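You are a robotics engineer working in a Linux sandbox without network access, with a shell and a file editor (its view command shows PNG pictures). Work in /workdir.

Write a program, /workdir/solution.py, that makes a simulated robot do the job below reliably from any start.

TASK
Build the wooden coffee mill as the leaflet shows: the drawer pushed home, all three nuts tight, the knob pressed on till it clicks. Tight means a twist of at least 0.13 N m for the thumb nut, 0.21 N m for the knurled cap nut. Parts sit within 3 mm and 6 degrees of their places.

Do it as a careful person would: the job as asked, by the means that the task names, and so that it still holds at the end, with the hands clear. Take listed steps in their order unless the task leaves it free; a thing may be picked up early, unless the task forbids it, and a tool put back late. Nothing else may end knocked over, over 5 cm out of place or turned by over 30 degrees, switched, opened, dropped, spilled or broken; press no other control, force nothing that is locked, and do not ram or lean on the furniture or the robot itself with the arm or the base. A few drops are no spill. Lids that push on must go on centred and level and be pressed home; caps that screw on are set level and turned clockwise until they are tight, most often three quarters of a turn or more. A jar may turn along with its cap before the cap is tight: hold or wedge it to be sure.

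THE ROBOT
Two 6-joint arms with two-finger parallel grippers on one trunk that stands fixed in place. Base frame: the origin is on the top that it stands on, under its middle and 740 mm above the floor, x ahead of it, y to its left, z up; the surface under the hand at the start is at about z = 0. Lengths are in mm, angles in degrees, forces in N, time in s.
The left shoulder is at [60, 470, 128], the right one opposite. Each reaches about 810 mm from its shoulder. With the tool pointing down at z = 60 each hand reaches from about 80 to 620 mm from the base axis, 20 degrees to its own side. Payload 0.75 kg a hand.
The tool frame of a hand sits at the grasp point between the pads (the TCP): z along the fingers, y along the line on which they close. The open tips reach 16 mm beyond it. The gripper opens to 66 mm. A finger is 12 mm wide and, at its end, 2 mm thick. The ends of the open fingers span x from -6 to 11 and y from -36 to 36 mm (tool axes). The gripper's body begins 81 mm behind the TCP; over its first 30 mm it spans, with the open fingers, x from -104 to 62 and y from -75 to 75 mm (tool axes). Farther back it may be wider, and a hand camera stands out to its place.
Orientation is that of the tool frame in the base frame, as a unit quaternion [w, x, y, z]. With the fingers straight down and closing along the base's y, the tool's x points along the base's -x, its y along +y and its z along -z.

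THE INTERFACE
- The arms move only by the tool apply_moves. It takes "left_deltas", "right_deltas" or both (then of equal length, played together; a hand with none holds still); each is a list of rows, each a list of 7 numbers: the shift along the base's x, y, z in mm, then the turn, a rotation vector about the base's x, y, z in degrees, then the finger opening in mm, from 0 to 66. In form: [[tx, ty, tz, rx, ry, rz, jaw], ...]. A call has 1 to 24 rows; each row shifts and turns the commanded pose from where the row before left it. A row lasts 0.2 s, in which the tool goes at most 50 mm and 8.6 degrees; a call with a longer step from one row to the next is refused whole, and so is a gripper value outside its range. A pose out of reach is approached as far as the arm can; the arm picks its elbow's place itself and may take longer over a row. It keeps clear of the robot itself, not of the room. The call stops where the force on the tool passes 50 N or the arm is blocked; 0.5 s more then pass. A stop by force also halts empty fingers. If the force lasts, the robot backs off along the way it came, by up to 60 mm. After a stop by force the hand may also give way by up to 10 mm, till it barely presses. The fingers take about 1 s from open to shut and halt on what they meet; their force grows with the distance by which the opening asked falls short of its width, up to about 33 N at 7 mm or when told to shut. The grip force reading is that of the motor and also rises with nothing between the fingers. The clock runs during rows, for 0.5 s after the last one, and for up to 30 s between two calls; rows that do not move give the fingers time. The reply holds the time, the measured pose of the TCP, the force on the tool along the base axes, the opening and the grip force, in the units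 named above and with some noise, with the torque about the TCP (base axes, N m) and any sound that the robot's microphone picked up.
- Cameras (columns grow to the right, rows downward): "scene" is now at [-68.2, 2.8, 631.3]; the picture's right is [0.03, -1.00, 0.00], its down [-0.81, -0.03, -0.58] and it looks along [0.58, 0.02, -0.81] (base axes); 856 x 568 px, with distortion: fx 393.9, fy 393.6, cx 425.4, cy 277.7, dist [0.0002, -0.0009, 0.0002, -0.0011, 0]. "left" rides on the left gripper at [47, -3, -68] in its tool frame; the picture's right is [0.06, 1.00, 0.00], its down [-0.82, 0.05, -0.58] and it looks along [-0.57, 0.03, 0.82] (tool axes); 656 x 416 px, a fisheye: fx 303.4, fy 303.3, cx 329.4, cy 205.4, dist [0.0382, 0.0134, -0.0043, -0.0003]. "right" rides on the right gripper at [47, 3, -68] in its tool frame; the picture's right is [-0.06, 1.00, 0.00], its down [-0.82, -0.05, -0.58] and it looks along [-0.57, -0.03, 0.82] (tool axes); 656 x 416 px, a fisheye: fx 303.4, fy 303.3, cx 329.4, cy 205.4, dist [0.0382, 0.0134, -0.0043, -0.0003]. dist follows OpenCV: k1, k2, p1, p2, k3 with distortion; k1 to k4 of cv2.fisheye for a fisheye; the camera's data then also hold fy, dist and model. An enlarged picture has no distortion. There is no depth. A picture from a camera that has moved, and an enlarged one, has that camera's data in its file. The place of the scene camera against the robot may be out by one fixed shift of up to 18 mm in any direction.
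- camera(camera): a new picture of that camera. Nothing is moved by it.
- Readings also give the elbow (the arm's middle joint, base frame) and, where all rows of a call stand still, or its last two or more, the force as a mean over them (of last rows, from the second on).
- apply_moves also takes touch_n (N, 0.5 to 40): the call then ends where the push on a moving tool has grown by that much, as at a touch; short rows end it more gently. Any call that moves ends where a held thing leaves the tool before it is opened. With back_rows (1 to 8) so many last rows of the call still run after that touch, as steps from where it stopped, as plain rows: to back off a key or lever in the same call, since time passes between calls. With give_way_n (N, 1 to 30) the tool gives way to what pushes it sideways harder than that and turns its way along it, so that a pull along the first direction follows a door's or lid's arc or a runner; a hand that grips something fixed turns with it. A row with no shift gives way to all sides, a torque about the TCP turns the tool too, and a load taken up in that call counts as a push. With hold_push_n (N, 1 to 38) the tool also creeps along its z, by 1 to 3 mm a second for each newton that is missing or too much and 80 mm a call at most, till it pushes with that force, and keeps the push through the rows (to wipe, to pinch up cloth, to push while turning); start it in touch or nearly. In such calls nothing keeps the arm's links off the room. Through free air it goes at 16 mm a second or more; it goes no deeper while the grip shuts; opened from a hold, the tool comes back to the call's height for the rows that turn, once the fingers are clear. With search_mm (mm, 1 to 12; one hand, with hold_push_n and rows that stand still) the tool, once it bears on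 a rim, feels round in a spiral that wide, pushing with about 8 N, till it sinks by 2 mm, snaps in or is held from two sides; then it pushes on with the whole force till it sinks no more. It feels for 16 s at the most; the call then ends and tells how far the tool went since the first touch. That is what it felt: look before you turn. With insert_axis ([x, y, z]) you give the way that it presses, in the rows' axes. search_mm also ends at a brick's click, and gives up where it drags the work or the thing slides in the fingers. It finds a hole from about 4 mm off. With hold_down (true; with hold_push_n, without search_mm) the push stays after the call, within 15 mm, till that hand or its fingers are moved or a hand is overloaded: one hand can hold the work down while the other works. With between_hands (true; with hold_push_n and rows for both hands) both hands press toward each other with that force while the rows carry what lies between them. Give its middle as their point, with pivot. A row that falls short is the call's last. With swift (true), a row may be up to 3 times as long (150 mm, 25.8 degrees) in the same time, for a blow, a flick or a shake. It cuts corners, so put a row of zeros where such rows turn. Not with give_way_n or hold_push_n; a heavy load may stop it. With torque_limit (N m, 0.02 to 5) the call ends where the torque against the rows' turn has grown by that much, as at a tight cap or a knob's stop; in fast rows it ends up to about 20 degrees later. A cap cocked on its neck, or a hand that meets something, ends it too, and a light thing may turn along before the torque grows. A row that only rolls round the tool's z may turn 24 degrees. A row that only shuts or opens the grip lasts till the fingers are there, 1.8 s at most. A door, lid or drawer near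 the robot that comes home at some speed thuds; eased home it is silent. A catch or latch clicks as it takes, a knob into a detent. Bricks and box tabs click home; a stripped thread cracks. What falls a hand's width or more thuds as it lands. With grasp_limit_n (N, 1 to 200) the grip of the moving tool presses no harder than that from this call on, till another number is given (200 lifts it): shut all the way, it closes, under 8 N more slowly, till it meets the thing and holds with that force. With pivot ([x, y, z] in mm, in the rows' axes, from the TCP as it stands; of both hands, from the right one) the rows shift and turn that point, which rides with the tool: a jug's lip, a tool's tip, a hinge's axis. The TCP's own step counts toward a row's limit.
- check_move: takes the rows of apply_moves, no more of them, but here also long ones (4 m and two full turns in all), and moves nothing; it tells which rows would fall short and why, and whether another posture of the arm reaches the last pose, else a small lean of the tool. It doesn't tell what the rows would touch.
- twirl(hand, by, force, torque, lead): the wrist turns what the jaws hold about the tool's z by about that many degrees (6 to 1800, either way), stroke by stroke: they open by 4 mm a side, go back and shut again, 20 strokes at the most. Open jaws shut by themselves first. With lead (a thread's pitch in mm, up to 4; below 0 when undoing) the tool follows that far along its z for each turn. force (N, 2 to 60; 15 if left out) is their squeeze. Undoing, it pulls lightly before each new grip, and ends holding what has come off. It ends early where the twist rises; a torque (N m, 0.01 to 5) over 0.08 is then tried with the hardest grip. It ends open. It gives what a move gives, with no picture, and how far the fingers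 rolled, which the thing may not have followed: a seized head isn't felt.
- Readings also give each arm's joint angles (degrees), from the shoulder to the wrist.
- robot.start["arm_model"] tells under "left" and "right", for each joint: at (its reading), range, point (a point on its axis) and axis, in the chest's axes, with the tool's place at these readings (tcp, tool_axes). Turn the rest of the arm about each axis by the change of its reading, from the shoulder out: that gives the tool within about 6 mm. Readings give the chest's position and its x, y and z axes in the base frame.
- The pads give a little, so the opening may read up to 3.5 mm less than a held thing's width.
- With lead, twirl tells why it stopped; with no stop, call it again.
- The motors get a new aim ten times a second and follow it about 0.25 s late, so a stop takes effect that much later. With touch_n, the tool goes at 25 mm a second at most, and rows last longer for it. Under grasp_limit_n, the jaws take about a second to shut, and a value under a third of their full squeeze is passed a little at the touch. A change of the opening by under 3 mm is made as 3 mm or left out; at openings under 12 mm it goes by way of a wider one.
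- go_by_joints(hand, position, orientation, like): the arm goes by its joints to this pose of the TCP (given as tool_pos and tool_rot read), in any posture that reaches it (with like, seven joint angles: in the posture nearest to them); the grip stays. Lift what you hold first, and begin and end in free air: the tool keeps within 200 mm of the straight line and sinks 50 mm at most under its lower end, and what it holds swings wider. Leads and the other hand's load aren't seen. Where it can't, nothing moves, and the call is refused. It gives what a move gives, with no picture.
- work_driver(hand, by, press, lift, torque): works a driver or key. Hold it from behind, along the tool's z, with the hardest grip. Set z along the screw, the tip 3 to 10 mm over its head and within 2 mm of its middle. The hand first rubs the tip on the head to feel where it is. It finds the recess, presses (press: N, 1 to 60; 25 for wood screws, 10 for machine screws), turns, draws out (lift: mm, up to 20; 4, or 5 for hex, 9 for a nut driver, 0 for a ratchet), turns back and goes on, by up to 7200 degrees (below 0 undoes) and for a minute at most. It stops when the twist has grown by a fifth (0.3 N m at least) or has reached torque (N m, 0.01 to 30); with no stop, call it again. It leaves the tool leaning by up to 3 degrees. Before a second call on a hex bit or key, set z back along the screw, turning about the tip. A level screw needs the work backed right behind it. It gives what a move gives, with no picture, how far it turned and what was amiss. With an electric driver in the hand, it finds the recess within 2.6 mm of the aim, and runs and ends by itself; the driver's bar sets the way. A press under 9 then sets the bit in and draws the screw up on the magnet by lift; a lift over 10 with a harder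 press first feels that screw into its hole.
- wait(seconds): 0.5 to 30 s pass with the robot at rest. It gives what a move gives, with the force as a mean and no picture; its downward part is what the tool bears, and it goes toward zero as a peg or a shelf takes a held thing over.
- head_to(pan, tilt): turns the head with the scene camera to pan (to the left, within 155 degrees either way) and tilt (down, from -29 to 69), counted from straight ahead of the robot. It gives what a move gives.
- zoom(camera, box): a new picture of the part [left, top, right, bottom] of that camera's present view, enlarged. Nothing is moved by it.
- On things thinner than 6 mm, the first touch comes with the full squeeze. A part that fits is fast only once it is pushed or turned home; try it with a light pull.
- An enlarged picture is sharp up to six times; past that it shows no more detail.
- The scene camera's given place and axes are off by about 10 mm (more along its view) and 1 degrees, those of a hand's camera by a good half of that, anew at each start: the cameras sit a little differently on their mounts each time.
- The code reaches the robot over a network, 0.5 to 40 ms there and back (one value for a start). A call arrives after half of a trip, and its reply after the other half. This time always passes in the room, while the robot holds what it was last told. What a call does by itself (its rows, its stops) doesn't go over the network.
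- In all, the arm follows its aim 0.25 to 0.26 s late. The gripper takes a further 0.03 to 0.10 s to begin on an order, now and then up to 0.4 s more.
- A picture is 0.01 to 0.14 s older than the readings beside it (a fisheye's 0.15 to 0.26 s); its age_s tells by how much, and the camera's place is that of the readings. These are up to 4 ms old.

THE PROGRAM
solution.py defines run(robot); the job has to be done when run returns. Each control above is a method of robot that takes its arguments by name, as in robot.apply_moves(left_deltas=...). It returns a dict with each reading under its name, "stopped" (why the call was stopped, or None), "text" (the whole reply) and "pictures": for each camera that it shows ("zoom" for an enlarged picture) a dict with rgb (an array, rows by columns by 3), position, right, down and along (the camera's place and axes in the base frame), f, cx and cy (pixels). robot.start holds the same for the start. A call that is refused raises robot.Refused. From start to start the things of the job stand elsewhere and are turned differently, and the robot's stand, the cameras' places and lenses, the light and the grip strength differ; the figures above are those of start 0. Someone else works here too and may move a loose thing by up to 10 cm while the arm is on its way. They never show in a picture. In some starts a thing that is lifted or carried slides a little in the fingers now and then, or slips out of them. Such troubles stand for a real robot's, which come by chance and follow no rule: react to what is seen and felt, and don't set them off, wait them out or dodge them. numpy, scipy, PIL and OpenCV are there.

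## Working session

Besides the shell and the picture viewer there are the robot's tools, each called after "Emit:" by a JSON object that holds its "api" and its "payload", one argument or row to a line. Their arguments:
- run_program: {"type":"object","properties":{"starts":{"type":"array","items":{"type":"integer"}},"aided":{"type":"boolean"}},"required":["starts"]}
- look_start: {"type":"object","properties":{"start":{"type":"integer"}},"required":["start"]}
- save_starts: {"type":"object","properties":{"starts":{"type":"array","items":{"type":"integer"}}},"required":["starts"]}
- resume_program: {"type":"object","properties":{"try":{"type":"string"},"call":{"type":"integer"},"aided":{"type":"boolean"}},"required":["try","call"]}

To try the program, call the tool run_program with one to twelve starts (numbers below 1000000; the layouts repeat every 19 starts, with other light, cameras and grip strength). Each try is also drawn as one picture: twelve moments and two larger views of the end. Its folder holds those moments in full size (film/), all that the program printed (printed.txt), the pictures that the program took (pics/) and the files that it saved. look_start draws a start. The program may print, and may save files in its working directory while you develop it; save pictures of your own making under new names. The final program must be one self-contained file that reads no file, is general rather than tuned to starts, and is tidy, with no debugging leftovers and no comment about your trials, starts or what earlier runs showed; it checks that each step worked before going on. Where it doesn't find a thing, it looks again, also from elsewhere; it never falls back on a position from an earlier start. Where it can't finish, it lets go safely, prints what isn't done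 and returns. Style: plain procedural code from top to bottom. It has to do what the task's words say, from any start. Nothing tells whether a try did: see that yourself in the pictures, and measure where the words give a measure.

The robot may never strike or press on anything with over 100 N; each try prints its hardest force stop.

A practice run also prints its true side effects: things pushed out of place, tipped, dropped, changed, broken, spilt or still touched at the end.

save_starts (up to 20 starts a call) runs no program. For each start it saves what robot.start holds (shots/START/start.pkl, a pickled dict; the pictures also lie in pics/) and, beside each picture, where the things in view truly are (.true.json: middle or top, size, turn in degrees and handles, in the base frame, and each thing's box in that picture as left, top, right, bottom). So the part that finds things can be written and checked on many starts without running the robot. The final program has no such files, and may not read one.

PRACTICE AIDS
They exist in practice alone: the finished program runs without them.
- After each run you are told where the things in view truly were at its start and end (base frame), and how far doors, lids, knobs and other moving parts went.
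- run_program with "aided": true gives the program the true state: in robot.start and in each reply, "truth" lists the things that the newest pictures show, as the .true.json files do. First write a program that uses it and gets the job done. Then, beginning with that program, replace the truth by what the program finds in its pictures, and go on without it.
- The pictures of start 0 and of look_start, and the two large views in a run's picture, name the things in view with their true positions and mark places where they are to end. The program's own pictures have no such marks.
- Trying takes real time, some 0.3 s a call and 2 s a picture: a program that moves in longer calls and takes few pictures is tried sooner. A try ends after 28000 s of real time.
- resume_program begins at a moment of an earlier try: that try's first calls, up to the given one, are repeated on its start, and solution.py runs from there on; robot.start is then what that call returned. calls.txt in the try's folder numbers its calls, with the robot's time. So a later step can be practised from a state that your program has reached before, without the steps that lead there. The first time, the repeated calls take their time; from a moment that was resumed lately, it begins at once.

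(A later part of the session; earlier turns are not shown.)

```bash
cd /workdir && ls -la && ls src exp && wc -l src/* exp/* *.py
```

```text
total 9972
drwxr-xr-x  8 agent agent    4096 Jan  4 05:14 .
drwxr-xr-x 22 root  root     4096 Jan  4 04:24 ..
-rw-r--r--  1 agent agent     762 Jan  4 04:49 an1.py
-rw-r--r--  1 agent agent    4536 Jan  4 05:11 dev.py
-rw-r--r--  1 agent agent     916 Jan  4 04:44 dump.py
drwxr-xr-x  2 agent agent    4096 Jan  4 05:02 exp
-rw-r--r--  1 agent agent    1144 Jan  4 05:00 g1.py
-rw-r--r--  1 agent agent    3345 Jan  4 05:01 g2.py
-rw-r--r--  1 agent agent    1791 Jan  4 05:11 g3.py
-rw-r--r--  1 agent agent    2351 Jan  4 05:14 k1.py
-rw-r--r--  1 agent agent    1230 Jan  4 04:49 kin.py
-rw-r--r--  1 agent agent  375969 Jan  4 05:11 kin5.pkl
-rw-r--r--  1 agent agent 1088373 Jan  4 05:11 m.png
-rw-r--r--  1 agent agent 2487752 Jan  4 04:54 m2.png
-rw-r--r--  1 agent agent 2698105 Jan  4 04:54 m3.png
-rw-r--r--  1 agent agent 3467753 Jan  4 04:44 m4.png
-rw-r--r--  1 agent agent     724 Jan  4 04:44 mont.py
drwxr-xr-x  2 agent agent    4096 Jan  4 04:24 pics
drwxr-xr-x  6 agent agent    4096 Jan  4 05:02 runs
drwxr-xr-x 21 agent agent    4096 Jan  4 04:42 shots
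-rw-r--r--  1 agent agent    6443 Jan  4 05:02 solution.py
drwxr-xr-x  2 agent agent    4096 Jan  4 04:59 src
drwxr-xr-x  3 agent agent    4096 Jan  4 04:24 start0
exp:
base.py
e2.py
e3.py
e4.py

src:
a_head.py
b_shapes.py
d_fit.py
   78 src/a_head.py
  131 src/b_shapes.py
  135 src/d_fit.py
   80 exp/base.py
   33 exp/e2.py
   30 exp/e3.py
   42 exp/e4.py
   15 an1.py
   71 dev.py
   14 dump.py
   17 g1.py
   47 g2.py
   31 g3.py
   43 k1.py
   25 kin.py
   15 mont.py
  122 solution.py
  929 total
```

```bash
cd /workdir && cat src/a_head.py src/b_shapes.py src/d_fit.py dev.py
```

```text
import cv2
import numpy as np
from scipy import ndimage
from scipy.spatial.transform import Rotation

X, Y, Z = np.eye(3)


# ---------------------------------------------------------------- poses (4 x 4 matrices; mm and degrees)

def unit(v):
    v = np.asarray(v, float)
    return v / (np.linalg.norm(v, axis=-1, keepdims=True) + 1e-12)


def pose(place=(0, 0, 0), turn=(0, 0, 0)):
    T = np.eye(4)
    T[:3, :3] = Rotation.from_rotvec(np.array(turn, float), degrees=True).as_matrix()
    T[:3, 3] = place
    return T


def flat(x, y, z, yaw=0.0):
    return pose((x, y, z), (0, 0, yaw))


def inv(T):
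    out = np.eye(4)
    out[:3, :3] = T[:3, :3].T
    out[:3, 3] = -T[:3, :3].T @ T[:3, 3]
    return out


def carry(T, points):
    return np.asarray(points, float) @ T[:3, :3].T + T[:3, 3]


def nudge(T, step):
    """T shifted by step[:3] and turned about its own origin by the rotation vector step[3:]."""
    out = pose(turn=step[3:]) @ T
    out[:3, 3] = T[:3, 3] + step[:3]
    return out


def gap(A, B):
    """The step that nudges A onto B."""
    turn = Rotation.from_matrix(B[:3, :3] @ A[:3, :3].T).as_rotvec(degrees=True)
    return np.r_[B[:3, 3] - A[:3, 3], turn]


def lifted(T, height):
    return pose((0, 0, height)) @ T


def yaw_of(T):
    return np.degrees(np.arctan2(T[1, 0] - T[0, 1], T[0, 0] + T[1, 1]))


def tilt_of(T):
    return np.degrees(np.arccos(np.clip(T[2, 2], -1, 1)))


def wrap(angle, period=360.0):
    return (angle + period / 2) % period - period / 2


def heading(angle):
    a = np.radians(angle)
    return np.stack([np.cos(a), np.sin(a), 0 * a], -1)


def bearing(v):
    return np.degrees(np.arctan2(v[1], v[0]))


def size(v):
    return float(np.linalg.norm(v))


# ---------------------------------------------------------------- solids, their edges, and what hides them
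# An edge point is a row of 13 numbers: place, tangent, the normals of the two faces that meet, fillet radius.

CELL = 0.2


def outline_mask(outline, holes=()):
    """A flat shape as a grid of cells, shrunk a little so that a solid does not hide its own edges."""
    low = outline.min(0) - 1
    mask = np.zeros(np.ceil((outline.max(0) + 1 - low) / CELL).astype(int)[::-1], np.uint8)
    for shape, value in [(outline, 1)] + [(hole, 0) for hole in holes]:
        cv2.fillPoly(mask, [np.round((shape - low) / CELL * 16).astype(np.int32)], value, shift=4)
    return cv2.erode(mask, np.ones((3, 3), np.uint8)) > 0, low


def straight_edge(a, b, face1, face2, fillet, spacing):
    n = int(size(b - a) / spacing + 0.63)
    points = a + (np.arange(n)[:, None] + 0.5) / max(n, 1) * (b - a)
    return np.hstack([points, np.tile(np.r_[unit(b - a), face1, face2, fillet], (n, 1))])


def side_normals(shape):
    """The outward normal of each side of a counter-clockwise shape."""
    sides = unit(np.roll(shape, -1, 0) - shape)
    return np.c_[sides[:, 1], -sides[:, 0]]


def polygon(radii, count, start=0.0, at=(0, 0)):
    """Corners round a point; the radii repeat count times."""
    radii = np.tile(radii, count)
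    return heading(start + np.arange(len(radii)) * 360 / len(radii))[:, :2] * radii[:, None] + at


def lathe(corners, at=np.eye(4), spacing=1.0):
    """A turned solid from its corners (radius, height and, if any, fillet), counter-clockwise."""
    corners = np.array([(*corner, 0)[:3] for corner in corners], float)
    profile, normals, edges = corners[:, :2], side_normals(corners[:, :2]), []
    for i, (r, z, fillet) in enumerate(corners):
        if r > 0:
            n = max(10, int(2 * np.pi * r / spacing + 0.63))
            out = heading(np.arange(n) * 360 / n)
            faces = [out * nr + Z * nz for nr, nz in (normals[i - 1], normals[i])]
            edges.append(np.hstack([out * r + Z * z, np.cross(Z, out), *faces, np.full((n, 1), fillet)]))
    radius = profile[:, 0].max()
    return dict(at=at, edges=np.vstack(edges), profile=profile, spacing=spacing,
                mask=outline_mask(np.where(profile[:, :1] > 0, profile, profile - [1, 0])),
                low=np.array([-radius, -radius, profile[:, 1].min()]),
                high=np.array([radius, radius, profile[:, 1].max()]))


def prism(outline, z0, z1, at=np.eye(4), holes=(), fillet=0.0, spacing=1.0):
    """An upright solid on a counter-clockwise outline."""
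    outline, holes, edges = np.array(outline, float), [np.array(hole, float)[::-1] for hole in holes], []
    for shape in [outline] + holes:
        normals = np.pad(side_normals(shape), ((0, 0), (0, 1)))
        for i, (a, b) in enumerate(zip(shape, np.roll(shape, -1, 0))):
            edges += [straight_edge(np.r_[a, z0], np.r_[b, z0], normals[i], -Z, fillet, spacing),
                      straight_edge(np.r_[a, z1], np.r_[b, z1], normals[i], Z, fillet, spacing),
                      straight_edge(np.r_[a, z0], np.r_[a, z1], normals[i - 1], normals[i], fillet, spacing)]
    return dict(at=at, edges=np.vstack(edges), mask=outline_mask(outline, holes),
                low=np.r_[outline.min(0), z0], high=np.r_[outline.max(0), z1])


def rectangle(x0, x1, y0, y1):
    return [(x0, y0), (x1, y0), (x1, y1), (x0, y1)]


def box(x0, x1, y0, y1, z0, z1, **options):
    return prism(rectangle(x0, x1, y0, y1), z0, z1, **options)


def placed(solids, T):
    return [dict(solid, at=T @ solid['at']) for solid in solids]


def flanks(solid, eye):
    """The lines along which a turned solid curves out of sight."""
    lines = []
    profile = solid['profile']
    for (r0, z0), (r1, z1) in zip(profile, np.roll(profile, -1, 0)):
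        if z1 - z0 > 0.01 and r0 + r1 > 0:
            c = (r0 + (r1 - r0) / (z1 - z0) * (eye[2] - z0)) / (size(eye[:2]) + 1e-9)
            if abs(c) < 0.99:
                for side in (-1, 1):
                    out = heading(bearing(eye) + side * np.degrees(np.arccos(c)))
                    lines.append(straight_edge(out * r0 + Z * z0, out * r1 + Z * z1, unit(eye), -unit(eye), 0,
                                               solid['spacing']))
    return lines


def edge_points(solids, eye):
    """For each edge point: its corner, where it shows on its fillet, its tangent, and whether it can show."""
    out = []
    for solid in solids:
        at = solid['at']
        own_eye = carry(inv(at), eye)
        rows = np.vstack([solid['edges']] + (flanks(solid, own_eye) if 'profile' in solid else []))
        corner, tangent, face1, face2, fillet = np.split(rows, [3, 6, 9, 12], 1)
        sight = own_eye - corner
        front1, front2 = (face1 * sight).sum(1) > 0, (face2 * sight).sum(1) > 0
        graze = unit(np.cross(tangent, sight))
        graze *= np.sign((graze * (face1 + face2)).sum(1, keepdims=True))
        inset = (face1 + face2) / np.maximum(1 + (face1 * face2).sum(1, keepdims=True), 0.1)
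        shown = corner + fillet * (np.where((front1 != front2)[:, None], graze, unit(face1 + face2)) - inset)
        shows = (front1 != front2) | (front1 & (fillet[:, 0] < 0.55))
        out.append((carry(at, corner), carry(at, shown), tangent @ at[:3, :3].T, shows))
    return [np.concatenate(column) for column in zip(*out)]


def hidden(solids, points, eye):
    """Which of the points have a solid between them and the eye."""
    out = np.zeros(len(points), bool)
    for solid in solids:
        back = inv(solid['at'])
        start = carry(back, points)
        way = carry(back, eye) - start
        way[np.abs(way) < 1e-9] = 1e-9
        a, b = (solid['low'] + 0.15 - start) / way, (solid['high'] - 0.15 - start) / way
        enter, leave = np.maximum(np.minimum(a, b).max(1), 0), np.minimum(np.maximum(a, b).min(1), 1)
        rays = np.flatnonzero((leave > enter) & ~out)
        if len(rays):
            share = enter[rays, None] + (leave - enter)[rays, None] * np.linspace(0, 1, 28)
            p = start[rays, None] + share[..., None] * way[rays, None]
            if 'profile' in solid:
                p = np.stack([np.hypot(p[..., 0], p[..., 1]), p[..., 2]], -1)
            mask, low = solid['mask']
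            cell = np.clip(np.round((p[..., :2] - low) / CELL).astype(int), 0, np.array(mask.shape[::-1]) - 1)
            out[rays] = mask[cell[..., 1], cell[..., 0]].any(1)
    return out


# ---------------------------------------------------------------- pictures, and fitting solids to their edges

def as_view(picture):
    """A picture with its camera. 'at' is the camera's pose: x to the right, y down, z along the view."""
    at = pose(picture['position'])
    at[:3, :3] = Rotation.from_matrix(np.array([picture[k] for k in ('right', 'down', 'along')]).T).as_matrix()
    rgb = np.asarray(picture['rgb'])
    return dict(at=at, rgb=rgb, tone=np.sqrt(rgb.astype(np.float32) + 4), f=picture['f'],
                centre=np.array([picture['cx'], picture['cy']]), layers={},
                fisheye=picture['dist'] if picture.get('model') == 'fisheye' else None)


def project(view, points):
    p = carry(inv(view['at']), points)
    if view['fisheye'] is None:
        return p[..., :2] / np.maximum(p[..., 2:], 1e-3) * view['f'] + view['centre']
    r = np.hypot(p[..., :1], p[..., 1:2]) + 1e-9
    a = np.minimum(np.arctan2(r, p[..., 2:]), 1.5)
    return p[..., :2] / r * a * np.polyval(list(view['fisheye'])[::-1] + [1], a * a) * view['f'] + view['centre']


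def in_frame(view, pixels, margin=3):
    height, width = view['rgb'].shape[:2]
    inside = (pixels > margin).all(-1) & (pixels < np.array([width, height]) - 1 - margin).all(-1)
    if view['fisheye'] is not None:
        inside &= np.linalg.norm(pixels - view['centre'], axis=-1) < 335
    return inside


def pixels_per_mm(view, point):
    across = unit(np.cross(point - view['at'][:3, 3], view['at'][:3, 1]))
    return size(project(view, point + across) - project(view, point))


def sample(image, pixels):
    """The image's values at these places."""
    places = pixels.reshape(-1, 2).astype(np.float32)
    padded = np.zeros((len(places) // 1024 + 1, 1024, 2), np.float32)
    padded.reshape(-1, 2)[:len(places)] = places
    values = cv2.remap(image, padded, None, cv2.INTER_LINEAR, borderMode=cv2.BORDER_REPLICATE)
    return values.reshape(padded.size // 2, -1)[:len(places)].reshape(pixels.shape[:-1] + (-1,))


def edge_layer(view, blur):
    """Per pixel, at this blur: the edge's strength and its doubled direction, and the strength of mere grain."""
    blur = 2 ** (round(2 * np.log2(max(blur, 1.0))) / 2)
    if blur not in view['layers']:
        soft = cv2.GaussianBlur(view['tone'], (0, 0), blur)
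        gx, gy = (cv2.Sobel(soft, cv2.CV_32F, dx, 1 - dx, ksize=1) * (blur * 1.25) for dx in (1, 0))
        xx, yy, xy = (gx * gx).mean(2), (gy * gy).mean(2), (gx * gy).mean(2)
        grain = max(0.12, 3.0 * float(np.sqrt(np.percentile((xx + yy)[::3, ::3], 35))))
        view['layers'][blur] = np.dstack([xx + yy, xx - yy, 2 * xy]), grain
    return view['layers'][blur]


def visible_edges(solids, T, view, others=()):
    """Edge points and tangents, in the solids' own frame, that this view shows when they stand at T."""
    eye = view['at'][:3, 3]
    corners, points, tangents, shows = edge_points(solids, carry(inv(T), eye))
    keep = np.flatnonzero(shows & in_frame(view, project(view, carry(T, points))))
    keep = keep[~hidden(placed(solids, T) + list(others), carry(T, corners[keep]), eye)]
    return points[keep], tangents[keep]


def edge_pixels(view, T, points, tangents):
    pixels = project(view, carry(T, points))
    along = unit(project(view, carry(T, points + 0.1 * tangents)) - pixels)
    return pixels, np.stack([-along[..., 1], along[..., 0]], -1)


def across(values, normals):
    """From edge_layer's values: the squared strength across the normals less that along the edge."""
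    nx, ny = normals[..., 0], normals[..., 1]
    return values[..., 1] * (nx * nx - ny * ny) + values[..., 2] * 2 * nx * ny


def agreement(view, pixels, normals, blur):
    """Near 1 where the picture has an edge of the expected direction, about 0 in clutter or on a blank."""
    layer, grain = edge_layer(view, blur)
    values = sample(layer, pixels)
    return across(values, normals) / (values[..., 0] + 4 * grain ** 2) * in_frame(view, pixels, 0)


def nearest_edges(view, pixels, normals, reach):
    """How far along each normal the likeliest edge lies, and how much it counts."""
    layer, grain = edge_layer(view, reach / 6)
    steps = np.linspace(-1, 1, 25) * max(reach, 3.0)
    values = sample(layer, pixels[:, None] + steps[:, None] * normals[:, None])
    strength = np.sqrt(np.maximum(across(values, normals[:, None]), 0))
    before, middle, after = strength[:, :-2], strength[:, 1:-1], strength[:, 2:]
    clear = middle ** 2 / (values[:, 1:-1, 0] + grain ** 2)
    merit = ((middle >= before) & (middle > after)) * clear * middle ** 0.3 * np.exp(-2 * (steps[1:-1] / steps[-1]) ** 2)
    pick = np.arange(len(pixels)), merit.argmax(1)
    between = (after[pick] - before[pick]) / (2 * (2 * middle[pick] - before[pick] - after[pick]) + 1e-9)
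    weight = (merit[pick] > 0) * clear[pick] ** 2 * middle[pick] / (middle[pick] + 3 * grain)
    return steps[1:-1][pick[1]] + np.clip(between, -1, 1) * (steps[1] - steps[0]), weight


def refine(solids, T, views, spread, others=(), reaches=(2.5, 1.6, 1.0, 0.6, 0.4), guess=None):
    """Moves T until the solids' edges lie on the pictures' edges.

    spread says how far each of the six freedoms may lie from the guess; reaches are the search widths in mm.
    Returns the pose, the share of edge points that found an edge, and the fit's information matrix.
    """
    guess = T if guess is None else guess
    stiff = np.diag(1 / np.array(spread, float) ** 2)
    info, found, count = stiff, 0.0, 0
    for reach in reaches:
        edges = [visible_edges(solids, T, view, others) for view in views]
        for _ in range(3):
            rows, misses, weights, widths = [], [], [], []
            for view, (points, tangents) in zip(views, edges):
                if len(points):
                    scale = pixels_per_mm(view, carry(T, points.mean(0)))
                    pixels, normals = edge_pixels(view, T, points, tangents)
                    miss, weight = nearest_edges(view, pixels, normals, reach * scale)
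                    moved = [project(view, carry(nudge(T, 0.01 * step), points)) - pixels for step in np.eye(6)]
                    rows.append((np.array(moved) * normals).sum(2).T / 0.01)
                    misses.append(miss)
                    weights.append(weight)
                    widths.append(np.full(len(miss), max(reach * scale, 3.0) / 3))
            if not rows:
                return T, 0.0, stiff
            rows, misses, weights, widths = map(np.concatenate, (rows, misses, weights, widths))
            step = np.zeros(6)
            for _ in range(4):
                trust = weights / (1 + ((misses - rows @ step) / widths) ** 2) ** 2
                weighted = rows.T * trust / (2 * widths) ** 2
                info = weighted @ rows + stiff
                step = np.linalg.solve(info, weighted @ misses + stiff @ gap(T, guess))
            T = nudge(T, step)
            found, count = trust.sum(), len(trust)
    return T, found / max(count, 20), info

import json,pickle,glob,sys,time
from PIL import Image
for f in sorted(glob.glob('/workdir/src/[a-e]_*.py')): exec(compile(open(f).read(),f,'exec'))
np.set_printoptions(precision=2,suppress=True,linewidth=200)
def load(path):
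    path=path.replace('.png','')
    p=json.load(open(path+'.json')); p['rgb']=np.array(Image.open(path+'.png').convert('RGB')); return as_view(p)
def rp(run,n):
    return load(glob.glob(f'/workdir/runs/{run:03d}_*/pics/{n:03d}_*.png')[0])
def draw(view,items,others=(),gamma=0.6,k=1,crop=False):
    im=(255*(view['rgb']/255.)**gamma).astype(np.uint8)
    im=cv2.resize(im,None,fx=k,fy=k,interpolation=cv2.INTER_CUBIC); allp=[]
    for j,(solids,T) in enumerate(items):
        oth=list(others)+[s for i,(ss,TT) in enumerate(items) if i!=j for s in placed(ss,TT)]
        P,Tn=visible_edges(solids,T,view,oth)
        for u in (project(view,carry(T,P))+.5)*k-.5:
            cv2.circle(im,(int(u[0]*16),int(u[1]*16)),14,[(255,0,255),(0,255,255),(255,0,0),(0,255,0)][j%4],-1,cv2.LINE_AA,4); allp.append(u)
    if crop and allp:
        a=np.maximum(np.min(allp,0)-25,0).astype(int);b=(np.max(allp,0)+25).astype(int); im=im[a[1]:b[1],a[0]:b[0]]
    return im
def tile(ims,out='m.png',cols=3,w=640):
    ims=[cv2.resize(i,None,fx=w/max(i.shape[:2]),fy=w/max(i.shape[:2]),interpolation=cv2.INTER_AREA if max(i.shape[:2])>w else cv2.INTER_CUBIC) for i in ims]
    H=max(i.shape[0] for i in ims); rows=(len(ims)+cols-1)//cols
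    M=np.zeros((H*rows,w*cols,3),np.uint8)
    for n,i in enumerate(ims): M[(n//cols)*H:(n//cols)*H+i.shape[0],(n%cols)*w:(n%cols)*w+i.shape[1]]=i[:,:w]
    Image.fromarray(M).save(out)
def shift_search(solids,T,view,mm,blur_mm=0.6,others=(),top=4):
    P,Tn=visible_edges(solids,T,view,others)
    sc=pixels_per_mm(view,carry(T,P.mean(0))); st=max(1,len(P)//250); px,nm=edge_pixels(view,T,P[::st],Tn[::st])
    g=np.arange(-mm,mm+.01,blur_mm*1.5)*sc
    G=np.stack(np.meshgrid(g,g),-1)
    s=agreement(view,px[None,None]+G[:,:,None],nm,blur_mm*sc).mean(-1)
    pk=np.argwhere(s==ndimage.maximum_filter(s,5)); pk=pk[np.argsort(-s[tuple(pk.T)])][:top]
    c=carry(T,P.mean(0)); out=[]
    for i,j in pk:
        a=view['at']; d=carry(inv(a),c); d2=d+np.r_[G[i,j]/view['f']*d[2],0]
        w=np.cross(unit(d),unit(d2)); out.append(a@pose(turn=np.degrees(w))@inv(a)@T)
    return out
def locate(solids,T,view,mm=25,blur=0.8,spread=(20,20,20,4,4,4)):
    r=[refine(solids,c,[view],spread,reaches=(5,3,2,1.2,.7,.4)) for c in shift_search(solids,T,view,mm,blur)]
    return max(r,key=lambda x:x[1])
def fitshape(make,par,free,obs,reaches=(2,1.2,.8,.5,.4,.3),sig=3.):
    """obs: list of [views,T]; joint fit of shape and poses"""
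    par=dict(par); p0=dict(par); n=len(free)
    for reach in reaches:
      for it in range(2):
        base=make(par); pert=[make(dict(par,**{k:par[k]+1e-3})) for k in free]
        H=np.zeros((n+6*len(obs),)*2); g=np.zeros(len(H)); data=[]
        for o,(views,T) in enumerate(obs):
          for v in views:
            eye=carry(inv(T),v['at'][:3,3]); Cn,P,Tn,sh=edge_points(base,eye)
            k=sh&in_frame(v,project(v,carry(T,P)))&~hidden(base,Cn,eye)
            px,nm=edge_pixels(v,T,P[k],Tn[k]); sc=pixels_per_mm(v,carry(T,P[k].mean(0)))
            m,w=nearest_edges(v,px,nm,reach*sc); J=np.zeros((k.sum(),len(H)))
            for i,s in enumerate(pert):
                Q=edge_points(s,eye)[1]
                if len(Q)==len(P): J[:,i]=np.clip(((project(v,carry(T,Q[k]))-px)*nm).sum(1)/1e-3,-2*sc,2*sc)
            for i,s in enumerate(np.eye(6)): J[:,n+6*o+i]=((project(v,carry(nudge(T,.01*s),P[k]))-px)*nm).sum(1)/.01
            data.append((J,m,w,np.full(len(m),max(reach*sc,3)/3)))
        J,m,w,wd=[np.concatenate(x) for x in zip(*data)]
        pr=np.r_[np.full(n,1/sig**2),np.tile([.01,.01,.01,.05,.05,.05],len(obs))]; x=np.zeros(len(H))
        for _ in range(4):
            t=w/(1+((m-J@x)/wd)**2)**2/(2*wd)**2; H=(J.T*t)@J+np.diag(pr)
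            x=np.linalg.solve(H,(J.T*t)@m+pr*np.r_[[p0[k]-par[k] for k in free],np.zeros(6*len(obs))])
        for i,k in enumerate(free): par[k]+=x[i]
        for o in range(len(obs)): obs[o][1]=nudge(obs[o][1],x[n+6*o:n+6*o+6])
    sd=np.sqrt(np.diag(np.linalg.inv(H)))
    print(' '.join(f'{k}={par[k]:.2f}({sd[i]:.2f})' for i,k in enumerate(free)))
    return par
def logof(run): return pickle.load(open(glob.glob(f'/workdir/runs/{run:03d}_*/log.pkl')[0],'rb'))
def zooms(run): return sorted(glob.glob(f'/workdir/runs/{run:03d}_*/pics/*_zoom.png'),key=lambda s:int(s.split('/')[-1].split('_')[0]))
```

```bash
cd /workdir && cat exp/base.py && cat g2.py g3.py && cat k1.py
```

```text
import numpy as np, pickle, time
from scipy.spatial.transform import Rotation as Rot
np.set_printoptions(precision=2,suppress=True,linewidth=200)
LOG=[]
S={}
def Rz(a): return Rot.from_euler('z',a,degrees=True).as_matrix()
def Ry(a): return Rot.from_euler('y',a,degrees=True).as_matrix()
def down(yaw,pitch=0): return Rz(yaw)@np.diag([-1.,1,-1])@Ry(pitch)
def q2R(q): return Rot.from_quat([q[1],q[2],q[3],q[0]]).as_matrix()
def R2q(R):
    q=Rot.from_matrix(R).as_quat(); return [q[3],q[0],q[1],q[2]]
def init(robot):
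    S['robot']=robot; S['r']=robot.start; S['jaw']={'left':66,'right':66}; S['n']=0
def call(name,**k):
    t=time.time()
    r=getattr(S['robot'],name)(**k); S['n']+=1
    if 'left_tool_pos' in r: S['r']=r
    LOG.append((S['n'],name,k,{a:b for a,b in r.items() if a!='pictures'},time.time()-t))
    return r
def pose(h): return np.array(S['r'][h+'_tool_pos']),q2R(S['r'][h+'_tool_rot'])
def rel(h,d,w=(0,0,0),jaw=None,step=30,hold=0,**k):
    if jaw is not None: S['jaw'][h]=jaw
    d=np.array(d,float);w=np.array(w,float)
    n=int(max(1,np.ceil(np.linalg.norm(d)/step),np.ceil(np.linalg.norm(w)/8)))
    rows=[list(d/n)+list(w/n)+[S['jaw'][h]]]*n+[[0]*6+[S['jaw'][h]]]*hold
    for i in range(0,len(rows),24):
        r=call('apply_moves',**{h+'_deltas':[[float(x) for x in q] for q in rows[i:i+24]]},**k)
        if r['stopped']: print('stopped',r['stopped']); break
    return r
def goto(h,p,R,it=1,**k):
    for i in range(it):
        p0,R0=pose(h)
        r=rel(h,np.array(p)-p0,Rot.from_matrix(R@R0.T).as_rotvec(degrees=True),**k)
    return r
def save(): pickle.dump(LOG,open('log.pkl','wb'))
JI=[0,1,3,4,5,6]
class Arm:
    def __init__(s,st,h):
        m=st['arm_model'][h]; s.q0=np.array(m['at'])[JI]; s.pt=np.array(m['point'])[JI]+[0,0,128]; s.ax=np.array(m['axis'])[JI]; s.ax/=np.linalg.norm(s.ax,axis=1)[:,None]
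        s.p0=np.array(m['tcp'])+[0,0,128]; s.R0=Rot.from_matrix(np.array(m['tool_axes']).T).as_matrix()
    def fk(s,q):
        R=np.eye(3);t=np.zeros(3);A=[];P=[]
        for i in range(6):
            A.append(R@s.ax[i]);P.append(R@s.pt[i]+t)
            r=Rot.from_rotvec(s.ax[i]*np.radians(q[i]-s.q0[i])).as_matrix()
            t=t+R@(s.pt[i]-r@s.pt[i]);R=R@r
        p=R@s.p0+t
        Jm=np.array([np.r_[np.cross(a,p-x),a] for a,x in zip(A,P)]).T
        return p,R@s.R0,Jm
    def ik(s,p,R,q):
        q=np.array(q,float)
        for i in range(20):
            a,B,Jm=s.fk(q); e=np.r_[p-a,Rot.from_matrix(R@B.T).as_rotvec()]
            d=np.degrees(np.linalg.solve(Jm,e)); q+=d*min(1,15/(np.abs(d).max()+1e-9))
            if np.abs(d).max()<1e-4:break
        return q
def camof(h):
    p,R=pose(h); s=1 if h=='right' else -1
    A=np.array([[-0.06*s,1,0],[-0.82,-0.05*s,-0.58],[-0.57,-0.03*s,0.82]])@R.T
    return p+R@[47,3*s,-68],A
def zoomat(h,P,size):
    C,A=camof(h); x=A@(np.array(P)-C); dist=np.linalg.norm(x)
    rr=np.hypot(x[0],x[1]); th=np.arctan2(rr,x[2]); u=329.4+303.4*th*x[0]/rr; v=205.4+303.4*th*x[1]/rr
    w=max(50,303*size/dist+18)
    b=[int(max(0,u-w)),int(max(0,v-w)),int(min(656,u+w)),int(min(416,v+w))]
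    r=call('zoom',camera=h,box=b); print(S['n'],'zoom',h,P,b,r['text'],r['pictures']['zoom']['rgb'].shape); return r
def lookfrom(h,P,yaw,dist,elev,size,pitch=None,safe=210):
    d=np.array([np.cos(np.radians(yaw))*np.cos(np.radians(elev)),np.sin(np.radians(yaw))*np.cos(np.radians(elev)),-np.sin(np.radians(elev))])
    if pitch is None: pitch=0
    R=down(yaw,pitch); p=np.array(P)-d*dist-R@np.array([47,0,-68.])
    p0,R0=pose(h)
    print('look',P,p)
    goto(h,[p0[0],p0[1],max(p0[2],safe)],R0)
    goto(h,[p[0],p[1],max(p[2],safe)],R)
    goto(h,p,R); call('wait',seconds=0.5)
    return zoomat(h,P,size)
def scenezoom(P,w):
    p=S['scene']; d=np.array(P)-np.array(p['position'])
    u,v=p['cx']+p['f']*d@p['right']/(d@p['along']),p['cy']+p['f']*d@p['down']/(d@p['along'])
    r=call('zoom',camera='scene',box=[int(u-w),int(v-w*.66),int(u+w),int(v+w*.66)]); print(S['n'],'scene zoom',P); return r
from dev import *
def P(p): return type('P',(),p)
def shaft(p):
    g=P(p)
    return [lathe([(0,0),(4,0),(4,g.c0),(15,g.c0),(g.cr,g.c1),(g.r,g.c1),(g.r,g.b1,.5),(0,g.b1)]),
            prism(polygon([g.hx],6,g.ha),g.b1,g.h1),lathe([(0,g.h1),(g.hx*.9,g.h1),(g.sr+.4,g.h2),(g.sr,g.h2),(g.sr,109.5),(2,111),(0,111)])]
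def ring(p):
    g=P(p)
    return [lathe([(g.rb,0),(g.ro,0),(g.ro,g.h),(g.rt,g.h),(g.ri,g.z1),(g.ri,g.z0)])]+[box(-g.lw,g.lw,a,b,g.l0,g.l1,fillet=.5) for a,b in((21,g.ly),(-g.ly,-21))]
def hopper(p):
    g=P(p)
    return [lathe([(g.ib,0),(g.rb,0),(g.rb,g.z0),(g.ro,g.z1),(g.ro,g.h,.8),(g.ri,g.h),(g.ri,g.y1),(g.ib,g.y0)],spacing=1.5)]
def bridge(p):
    g=P(p)
    return [lathe([(g.ci,0),(g.co,0,.8),(g.co,g.h,.8),(g.ci,g.h)])]+[lathe([(g.ei,0),(g.eo,0,.8),(g.eo,g.eh,.8),(g.ei,g.eh)],flat(x,0,0)) for x in(-50,50)]+[box(a,b,-g.w,g.w,g.b0,g.bh,fillet=.8) for a,b in((-44,-9),(9,44))]
def collar(p):
    g=P(p); return [lathe([(g.ri,g.ci),(g.ri+g.ci,0),(g.ro-g.co,0),(g.ro,g.co),(g.ro,g.h-g.co),(g.ro-g.co,g.h),(g.ri+g.ci,g.h),(g.ri,g.h-g.ci)],spacing=.7)]
def wheel(p):
    g=P(p); 
    o=np.array([heading(36*k+a+g.a)[:2]*r for k in range(10) for a,r in((-g.aw,g.ro),(g.aw,g.ro),(18,g.rv))])
    return [prism(o,0,g.h,holes=[polygon([g.ho,g.hi],12,g.ha)],fillet=.3,spacing=.7)]
def nut(p):
    g=P(p); return [prism(polygon([g.ro,g.rv],12,g.a),0,g.h,holes=[polygon([g.ri],16)],fillet=.3,spacing=.7)]
def crank(p):
    g=P(p)
    return [lathe([(g.hx,0),(g.ro,0,.8),(g.ro,g.h,.8),(g.hx+.5,g.h,1)]),prism(polygon([g.hx+1.5],6,30),0,g.h,holes=[polygon([g.hx],6,30)],spacing=.7),box(9,g.L-6,-g.w,g.w,g.b0,g.b1,fillet=.8),
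      lathe([(0,g.e0),(g.er,g.e0,.8),(g.er,g.e1,.8),(g.pr,g.e1),(g.pr,g.top-1),(g.pr-1,g.top),(0,g.top)],flat(g.L,0,0))]
def knob(p):
    g=P(p); return [lathe([(g.hr,12),(g.hr,1),(g.hr+1,0),(g.r-.7,0),(g.r,.7),(g.r,g.z0),(g.R,g.z1,3),(g.R,g.z2,1),(g.rt,g.h),(0,g.h),(0,12)])]
def drawer(p):
    g=P(p)
    return [prism(rectangle(-g.w,g.w,0,g.L),g.z0,g.h,holes=[rectangle(-g.w+g.t,g.w-g.t,g.t2,g.L-g.t)],spacing=1.5,fillet=.3),box(-g.w+1,g.w-1,1,g.L-1,g.z0,g.fl,spacing=1.5),box(-g.fw,g.fw,-g.ft,0,0,g.fh,fillet=1,spacing=1.5),
      lathe([(0,g.ft),(g.nr,g.ft),(g.nr,g.k0),(g.kr,g.k1),(g.kr,g.k2,1),(0,g.k2)],pose((0,0,g.kz),(90,0,0)))]
def go(make,par,fixed,T0,vs,mm=25,blur=.8,reaches=(3,2,1.2,.8,.5,.4,.3),spread=(15,15,15,2,2,4)):
    print('--',make.__name__); obs=[]
    for v in vs:
        T,sc,_=locate(make(par),T0,v[0],mm,blur,spread); obs.append([v,T])
    par=fitshape(make,par,[k for k in par if k not in fixed],obs,reaches=reaches)
    for o in obs: print(gap(T0,o[1]))
    return [draw(v,[(make(par),o[1])],crop=True,k=2,gamma=.6) for o in obs for v in o[0]]
if __name__=='__main__':
  ims=[]
  ims+=go(shaft,dict(c0=8,cr=8,c1=26,r=6,b1=84,hx=4.9,ha=0,h1=98,h2=99.5,sr=2.9),[],flat(281,112,0,138),[[rp(4,161),rp(4,162),rp(4,163)],[rp(4,103)]])
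  ims+=go(ring,dict(rb=17,ro=22,h=19,rt=17,ri=12.5,z1=12,z0=6,lw=4,ly=26.5,l0=1,l1=7),['ro','rb'],flat(194,269,0,91),[[rp(4,181)],[rp(3,132)]])
  ims+=go(hopper,dict(ib=27,rb=30,z0=20,ro=38,z1=29,h=50,ri=35,y1=30,y0=22),['ro'],flat(511,220,0,0),[[rp(4,169)],[rp(3,139)],[rp(4,104)]])
  ims+=go(bridge,dict(ci=6.5,co=12.5,h=10,ei=3.6,eo=9,eh=9,w=6,b0=0,bh=8),[],flat(380,194,0,107),[[rp(4,175)],[rp(3,146)],[rp(4,107)]])
  tile(ims,cols=4,w=480)
from dev import *
from g2 import P
def case(p):
    g=P(p)
    body=[(-60,-56),(-g.ow-g.oc,-56),(-g.ow,-56+g.od),(-g.ow,40),(g.ow,40),(g.ow,-56+g.od),(g.ow+g.oc,-56),(60,-56),(60,56),(-60,56)]
    s=[box(-68,68,-64,64,0,12,spacing=2,fillet=g.bf),prism(body,12,g.oh,spacing=2),box(-60,60,-56,56,g.oh,74,spacing=2),box(-63,63,-59,59,74,80,spacing=2,fillet=g.tf),
       box(-g.lw,g.lw,-56.3,-56,g.l0,g.l1,spacing=2),
       lathe([(4.3,80),(26.9,80),(26.9,96),(24.8,96),(23.3,94),(23.3,88),(5.5,88),(4.3,86.8)],spacing=1.5)]
    for x in (-50,50): s.append(lathe([(0,80),(5.9,80),(5.9,136,1),(2.9,136),(2.9,154.5),(2,156),(0,156)],flat(x,0,0)))
    return s
par=dict(bf=3,tf=2.5,ow=26,oc=2,od=5,oh=50,lw=25,l0=56,l1=69)
if __name__=='__main__':
    T0=flat(301,-37,-5,-100)
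    obs=[]
    for v in (rp(5,5),rp(5,407)):
        T,sc,_=locate(case(par),T0,v,30,1.5); print(gap(T0,T),sc); obs.append([[v],T])
    par=fitshape(case,par,list(par),obs,reaches=(4,3,2,1.5,1.2,.8,.6,.4))
    tile([draw(o[0][-1],[(case(par),o[1])],crop=True,k=2,gamma=.55) for o in obs],cols=2,w=700)
    C=case(par)
    L=logof(5); Zs=zooms(5); k=0; out=[]; last=None
    for n,name,kw,r,t in L:
        if 'left_tool_pos' in r and name!='zoom': last=r
        if name=='zoom':
            f=Zs[k];k+=1
            if kw['camera']=='scene' or kw['box']==[180,100,480,400]: continue
            v=load(f); h=kw['camera']
            try: T,sc,info=locate(C,T0,v,36,2,spread=(30,30,30,5,5,5))
            except Exception as e: continue
            out.append(dict(h=h,f=f,n=n,T=T,sc=sc,info=info,at=v['at'],r=last))
    pickle.dump(out,open('kin5.pkl','wb'))
    for o in out: print(o['h'][0],o['n'],np.array(o['r'][o['h']+'_joint angles']).round().astype(int)[[0,1,3,4,5,6]],gap(T0,o['T']).round(1),round(o['sc'],2))
from dev import *
from kin import Arm,q2R,J
from scipy.optimize import least_squares
st=pickle.load(open('shots/1/start.pkl','rb'))
D=pickle.load(open('kin5.pkl','rb')); T0=flat(301,-37,-5,-100)
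def TT(p,R):
    T=np.eye(4);T[:3,:3]=R;T[:3,3]=p;return T
for h in ('right','left'):
    a=Arm(st,h); d=[o for o in D if o['h']==h and o['n'] not in(44,48,82,141,156,197,199,234,342)]
    print(h,'axes',a.ax.round(3).tolist())
    for o in d:
        r=o['r']; o['tool']=TT(r[h+'_tool_pos'],q2R(r[h+'_tool_rot'])); o['q']=np.array(r[h+'_joint angles'])[J]
        o['mount']=inv(o['tool'])@o['at']; o['fk']=TT(*a.fk(o['q'])[:2])
    M=np.array([gap(d[0]['mount'],o['mount']) for o in d]); print('mount',d[0]['mount'],M.std(0))
    M=np.array([gap(o['fk'],o['tool']) for o in d]); print('fk vs read',M.mean(0),M.std(0))
    def feats(o):
        q=o['q']; p,R,Jm=a.fk(q)
        # gravity lever arms of tool about each joint
        return Jm[2]/500
    def model(x,o,use):
        dq=x[:6].copy()
        if 'g' in use: dq+=x[18:24]*feats(o)
        if 's' in use: dq+=x[24:30]*(o['q']-[50,10,90,0,80,0])/60
        T=TT(*a.fk(o['q']+dq)[:2])@inv(o['fk'])@o['at']@pose(x[6:9],x[9:12])
        return T
    def res(x,use):
        out=[]
        C=nudge(T0,x[12:18])
        for o in d:
            cam=model(x,o,use); seen=cam@inv(o['at'])@o['T']
            g=gap(lifted(C,80),seen@pose((0,0,80)))
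            out.append(g/[.3,.3,.3,.1,.1,.1])
        pr=[x[:6]/3,x[6:9]/5,x[9:12]/.6,x[12:18]/([.4,.4,.4,.01,.01,.3] if 'b' not in use else [10,10,10,2,2,2]),x[18:30]/2]
        return np.r_[np.ravel(out),np.concatenate(pr)]
    for use in ():
        s=least_squares(res,np.zeros(30),args=(use,),loss='soft_l1'); r=s.fun[:6*len(d)].reshape(-1,6)*[.3,.3,.3,.1,.1,.1]
        print(use,'rms',r.std(0),'\n dq',s.x[:6],'mount',s.x[6:12],'case',s.x[12:18],'\n g',s.x[18:24],'s',s.x[24:30])
    s=least_squares(res,np.zeros(30),args=('g',),loss='soft_l1'); x=s.x; print(h)
    for o in d:
        C=nudge(T0,x[12:18]); cam=C@inv(o['T'])@o['at']; tool=cam@inv(pose(x[6:9],x[9:12]))@inv(o['mount'])
        q=a.ik(tool[:3,3],tool[:3,:3],o['q']); q0=a.ik(o['tool'][:3,3],o['tool'][:3,:3],o['q'])
        Jm=a.fk(q0)[2]
        print(o['n'],o['q'].round().astype(int),(q-q0).round(2),'F',o['r'][h+'_ft_force'], 'tw',round((Jm[:3,0]@o['r'][h+'_ft_force'])/1000,1))
```

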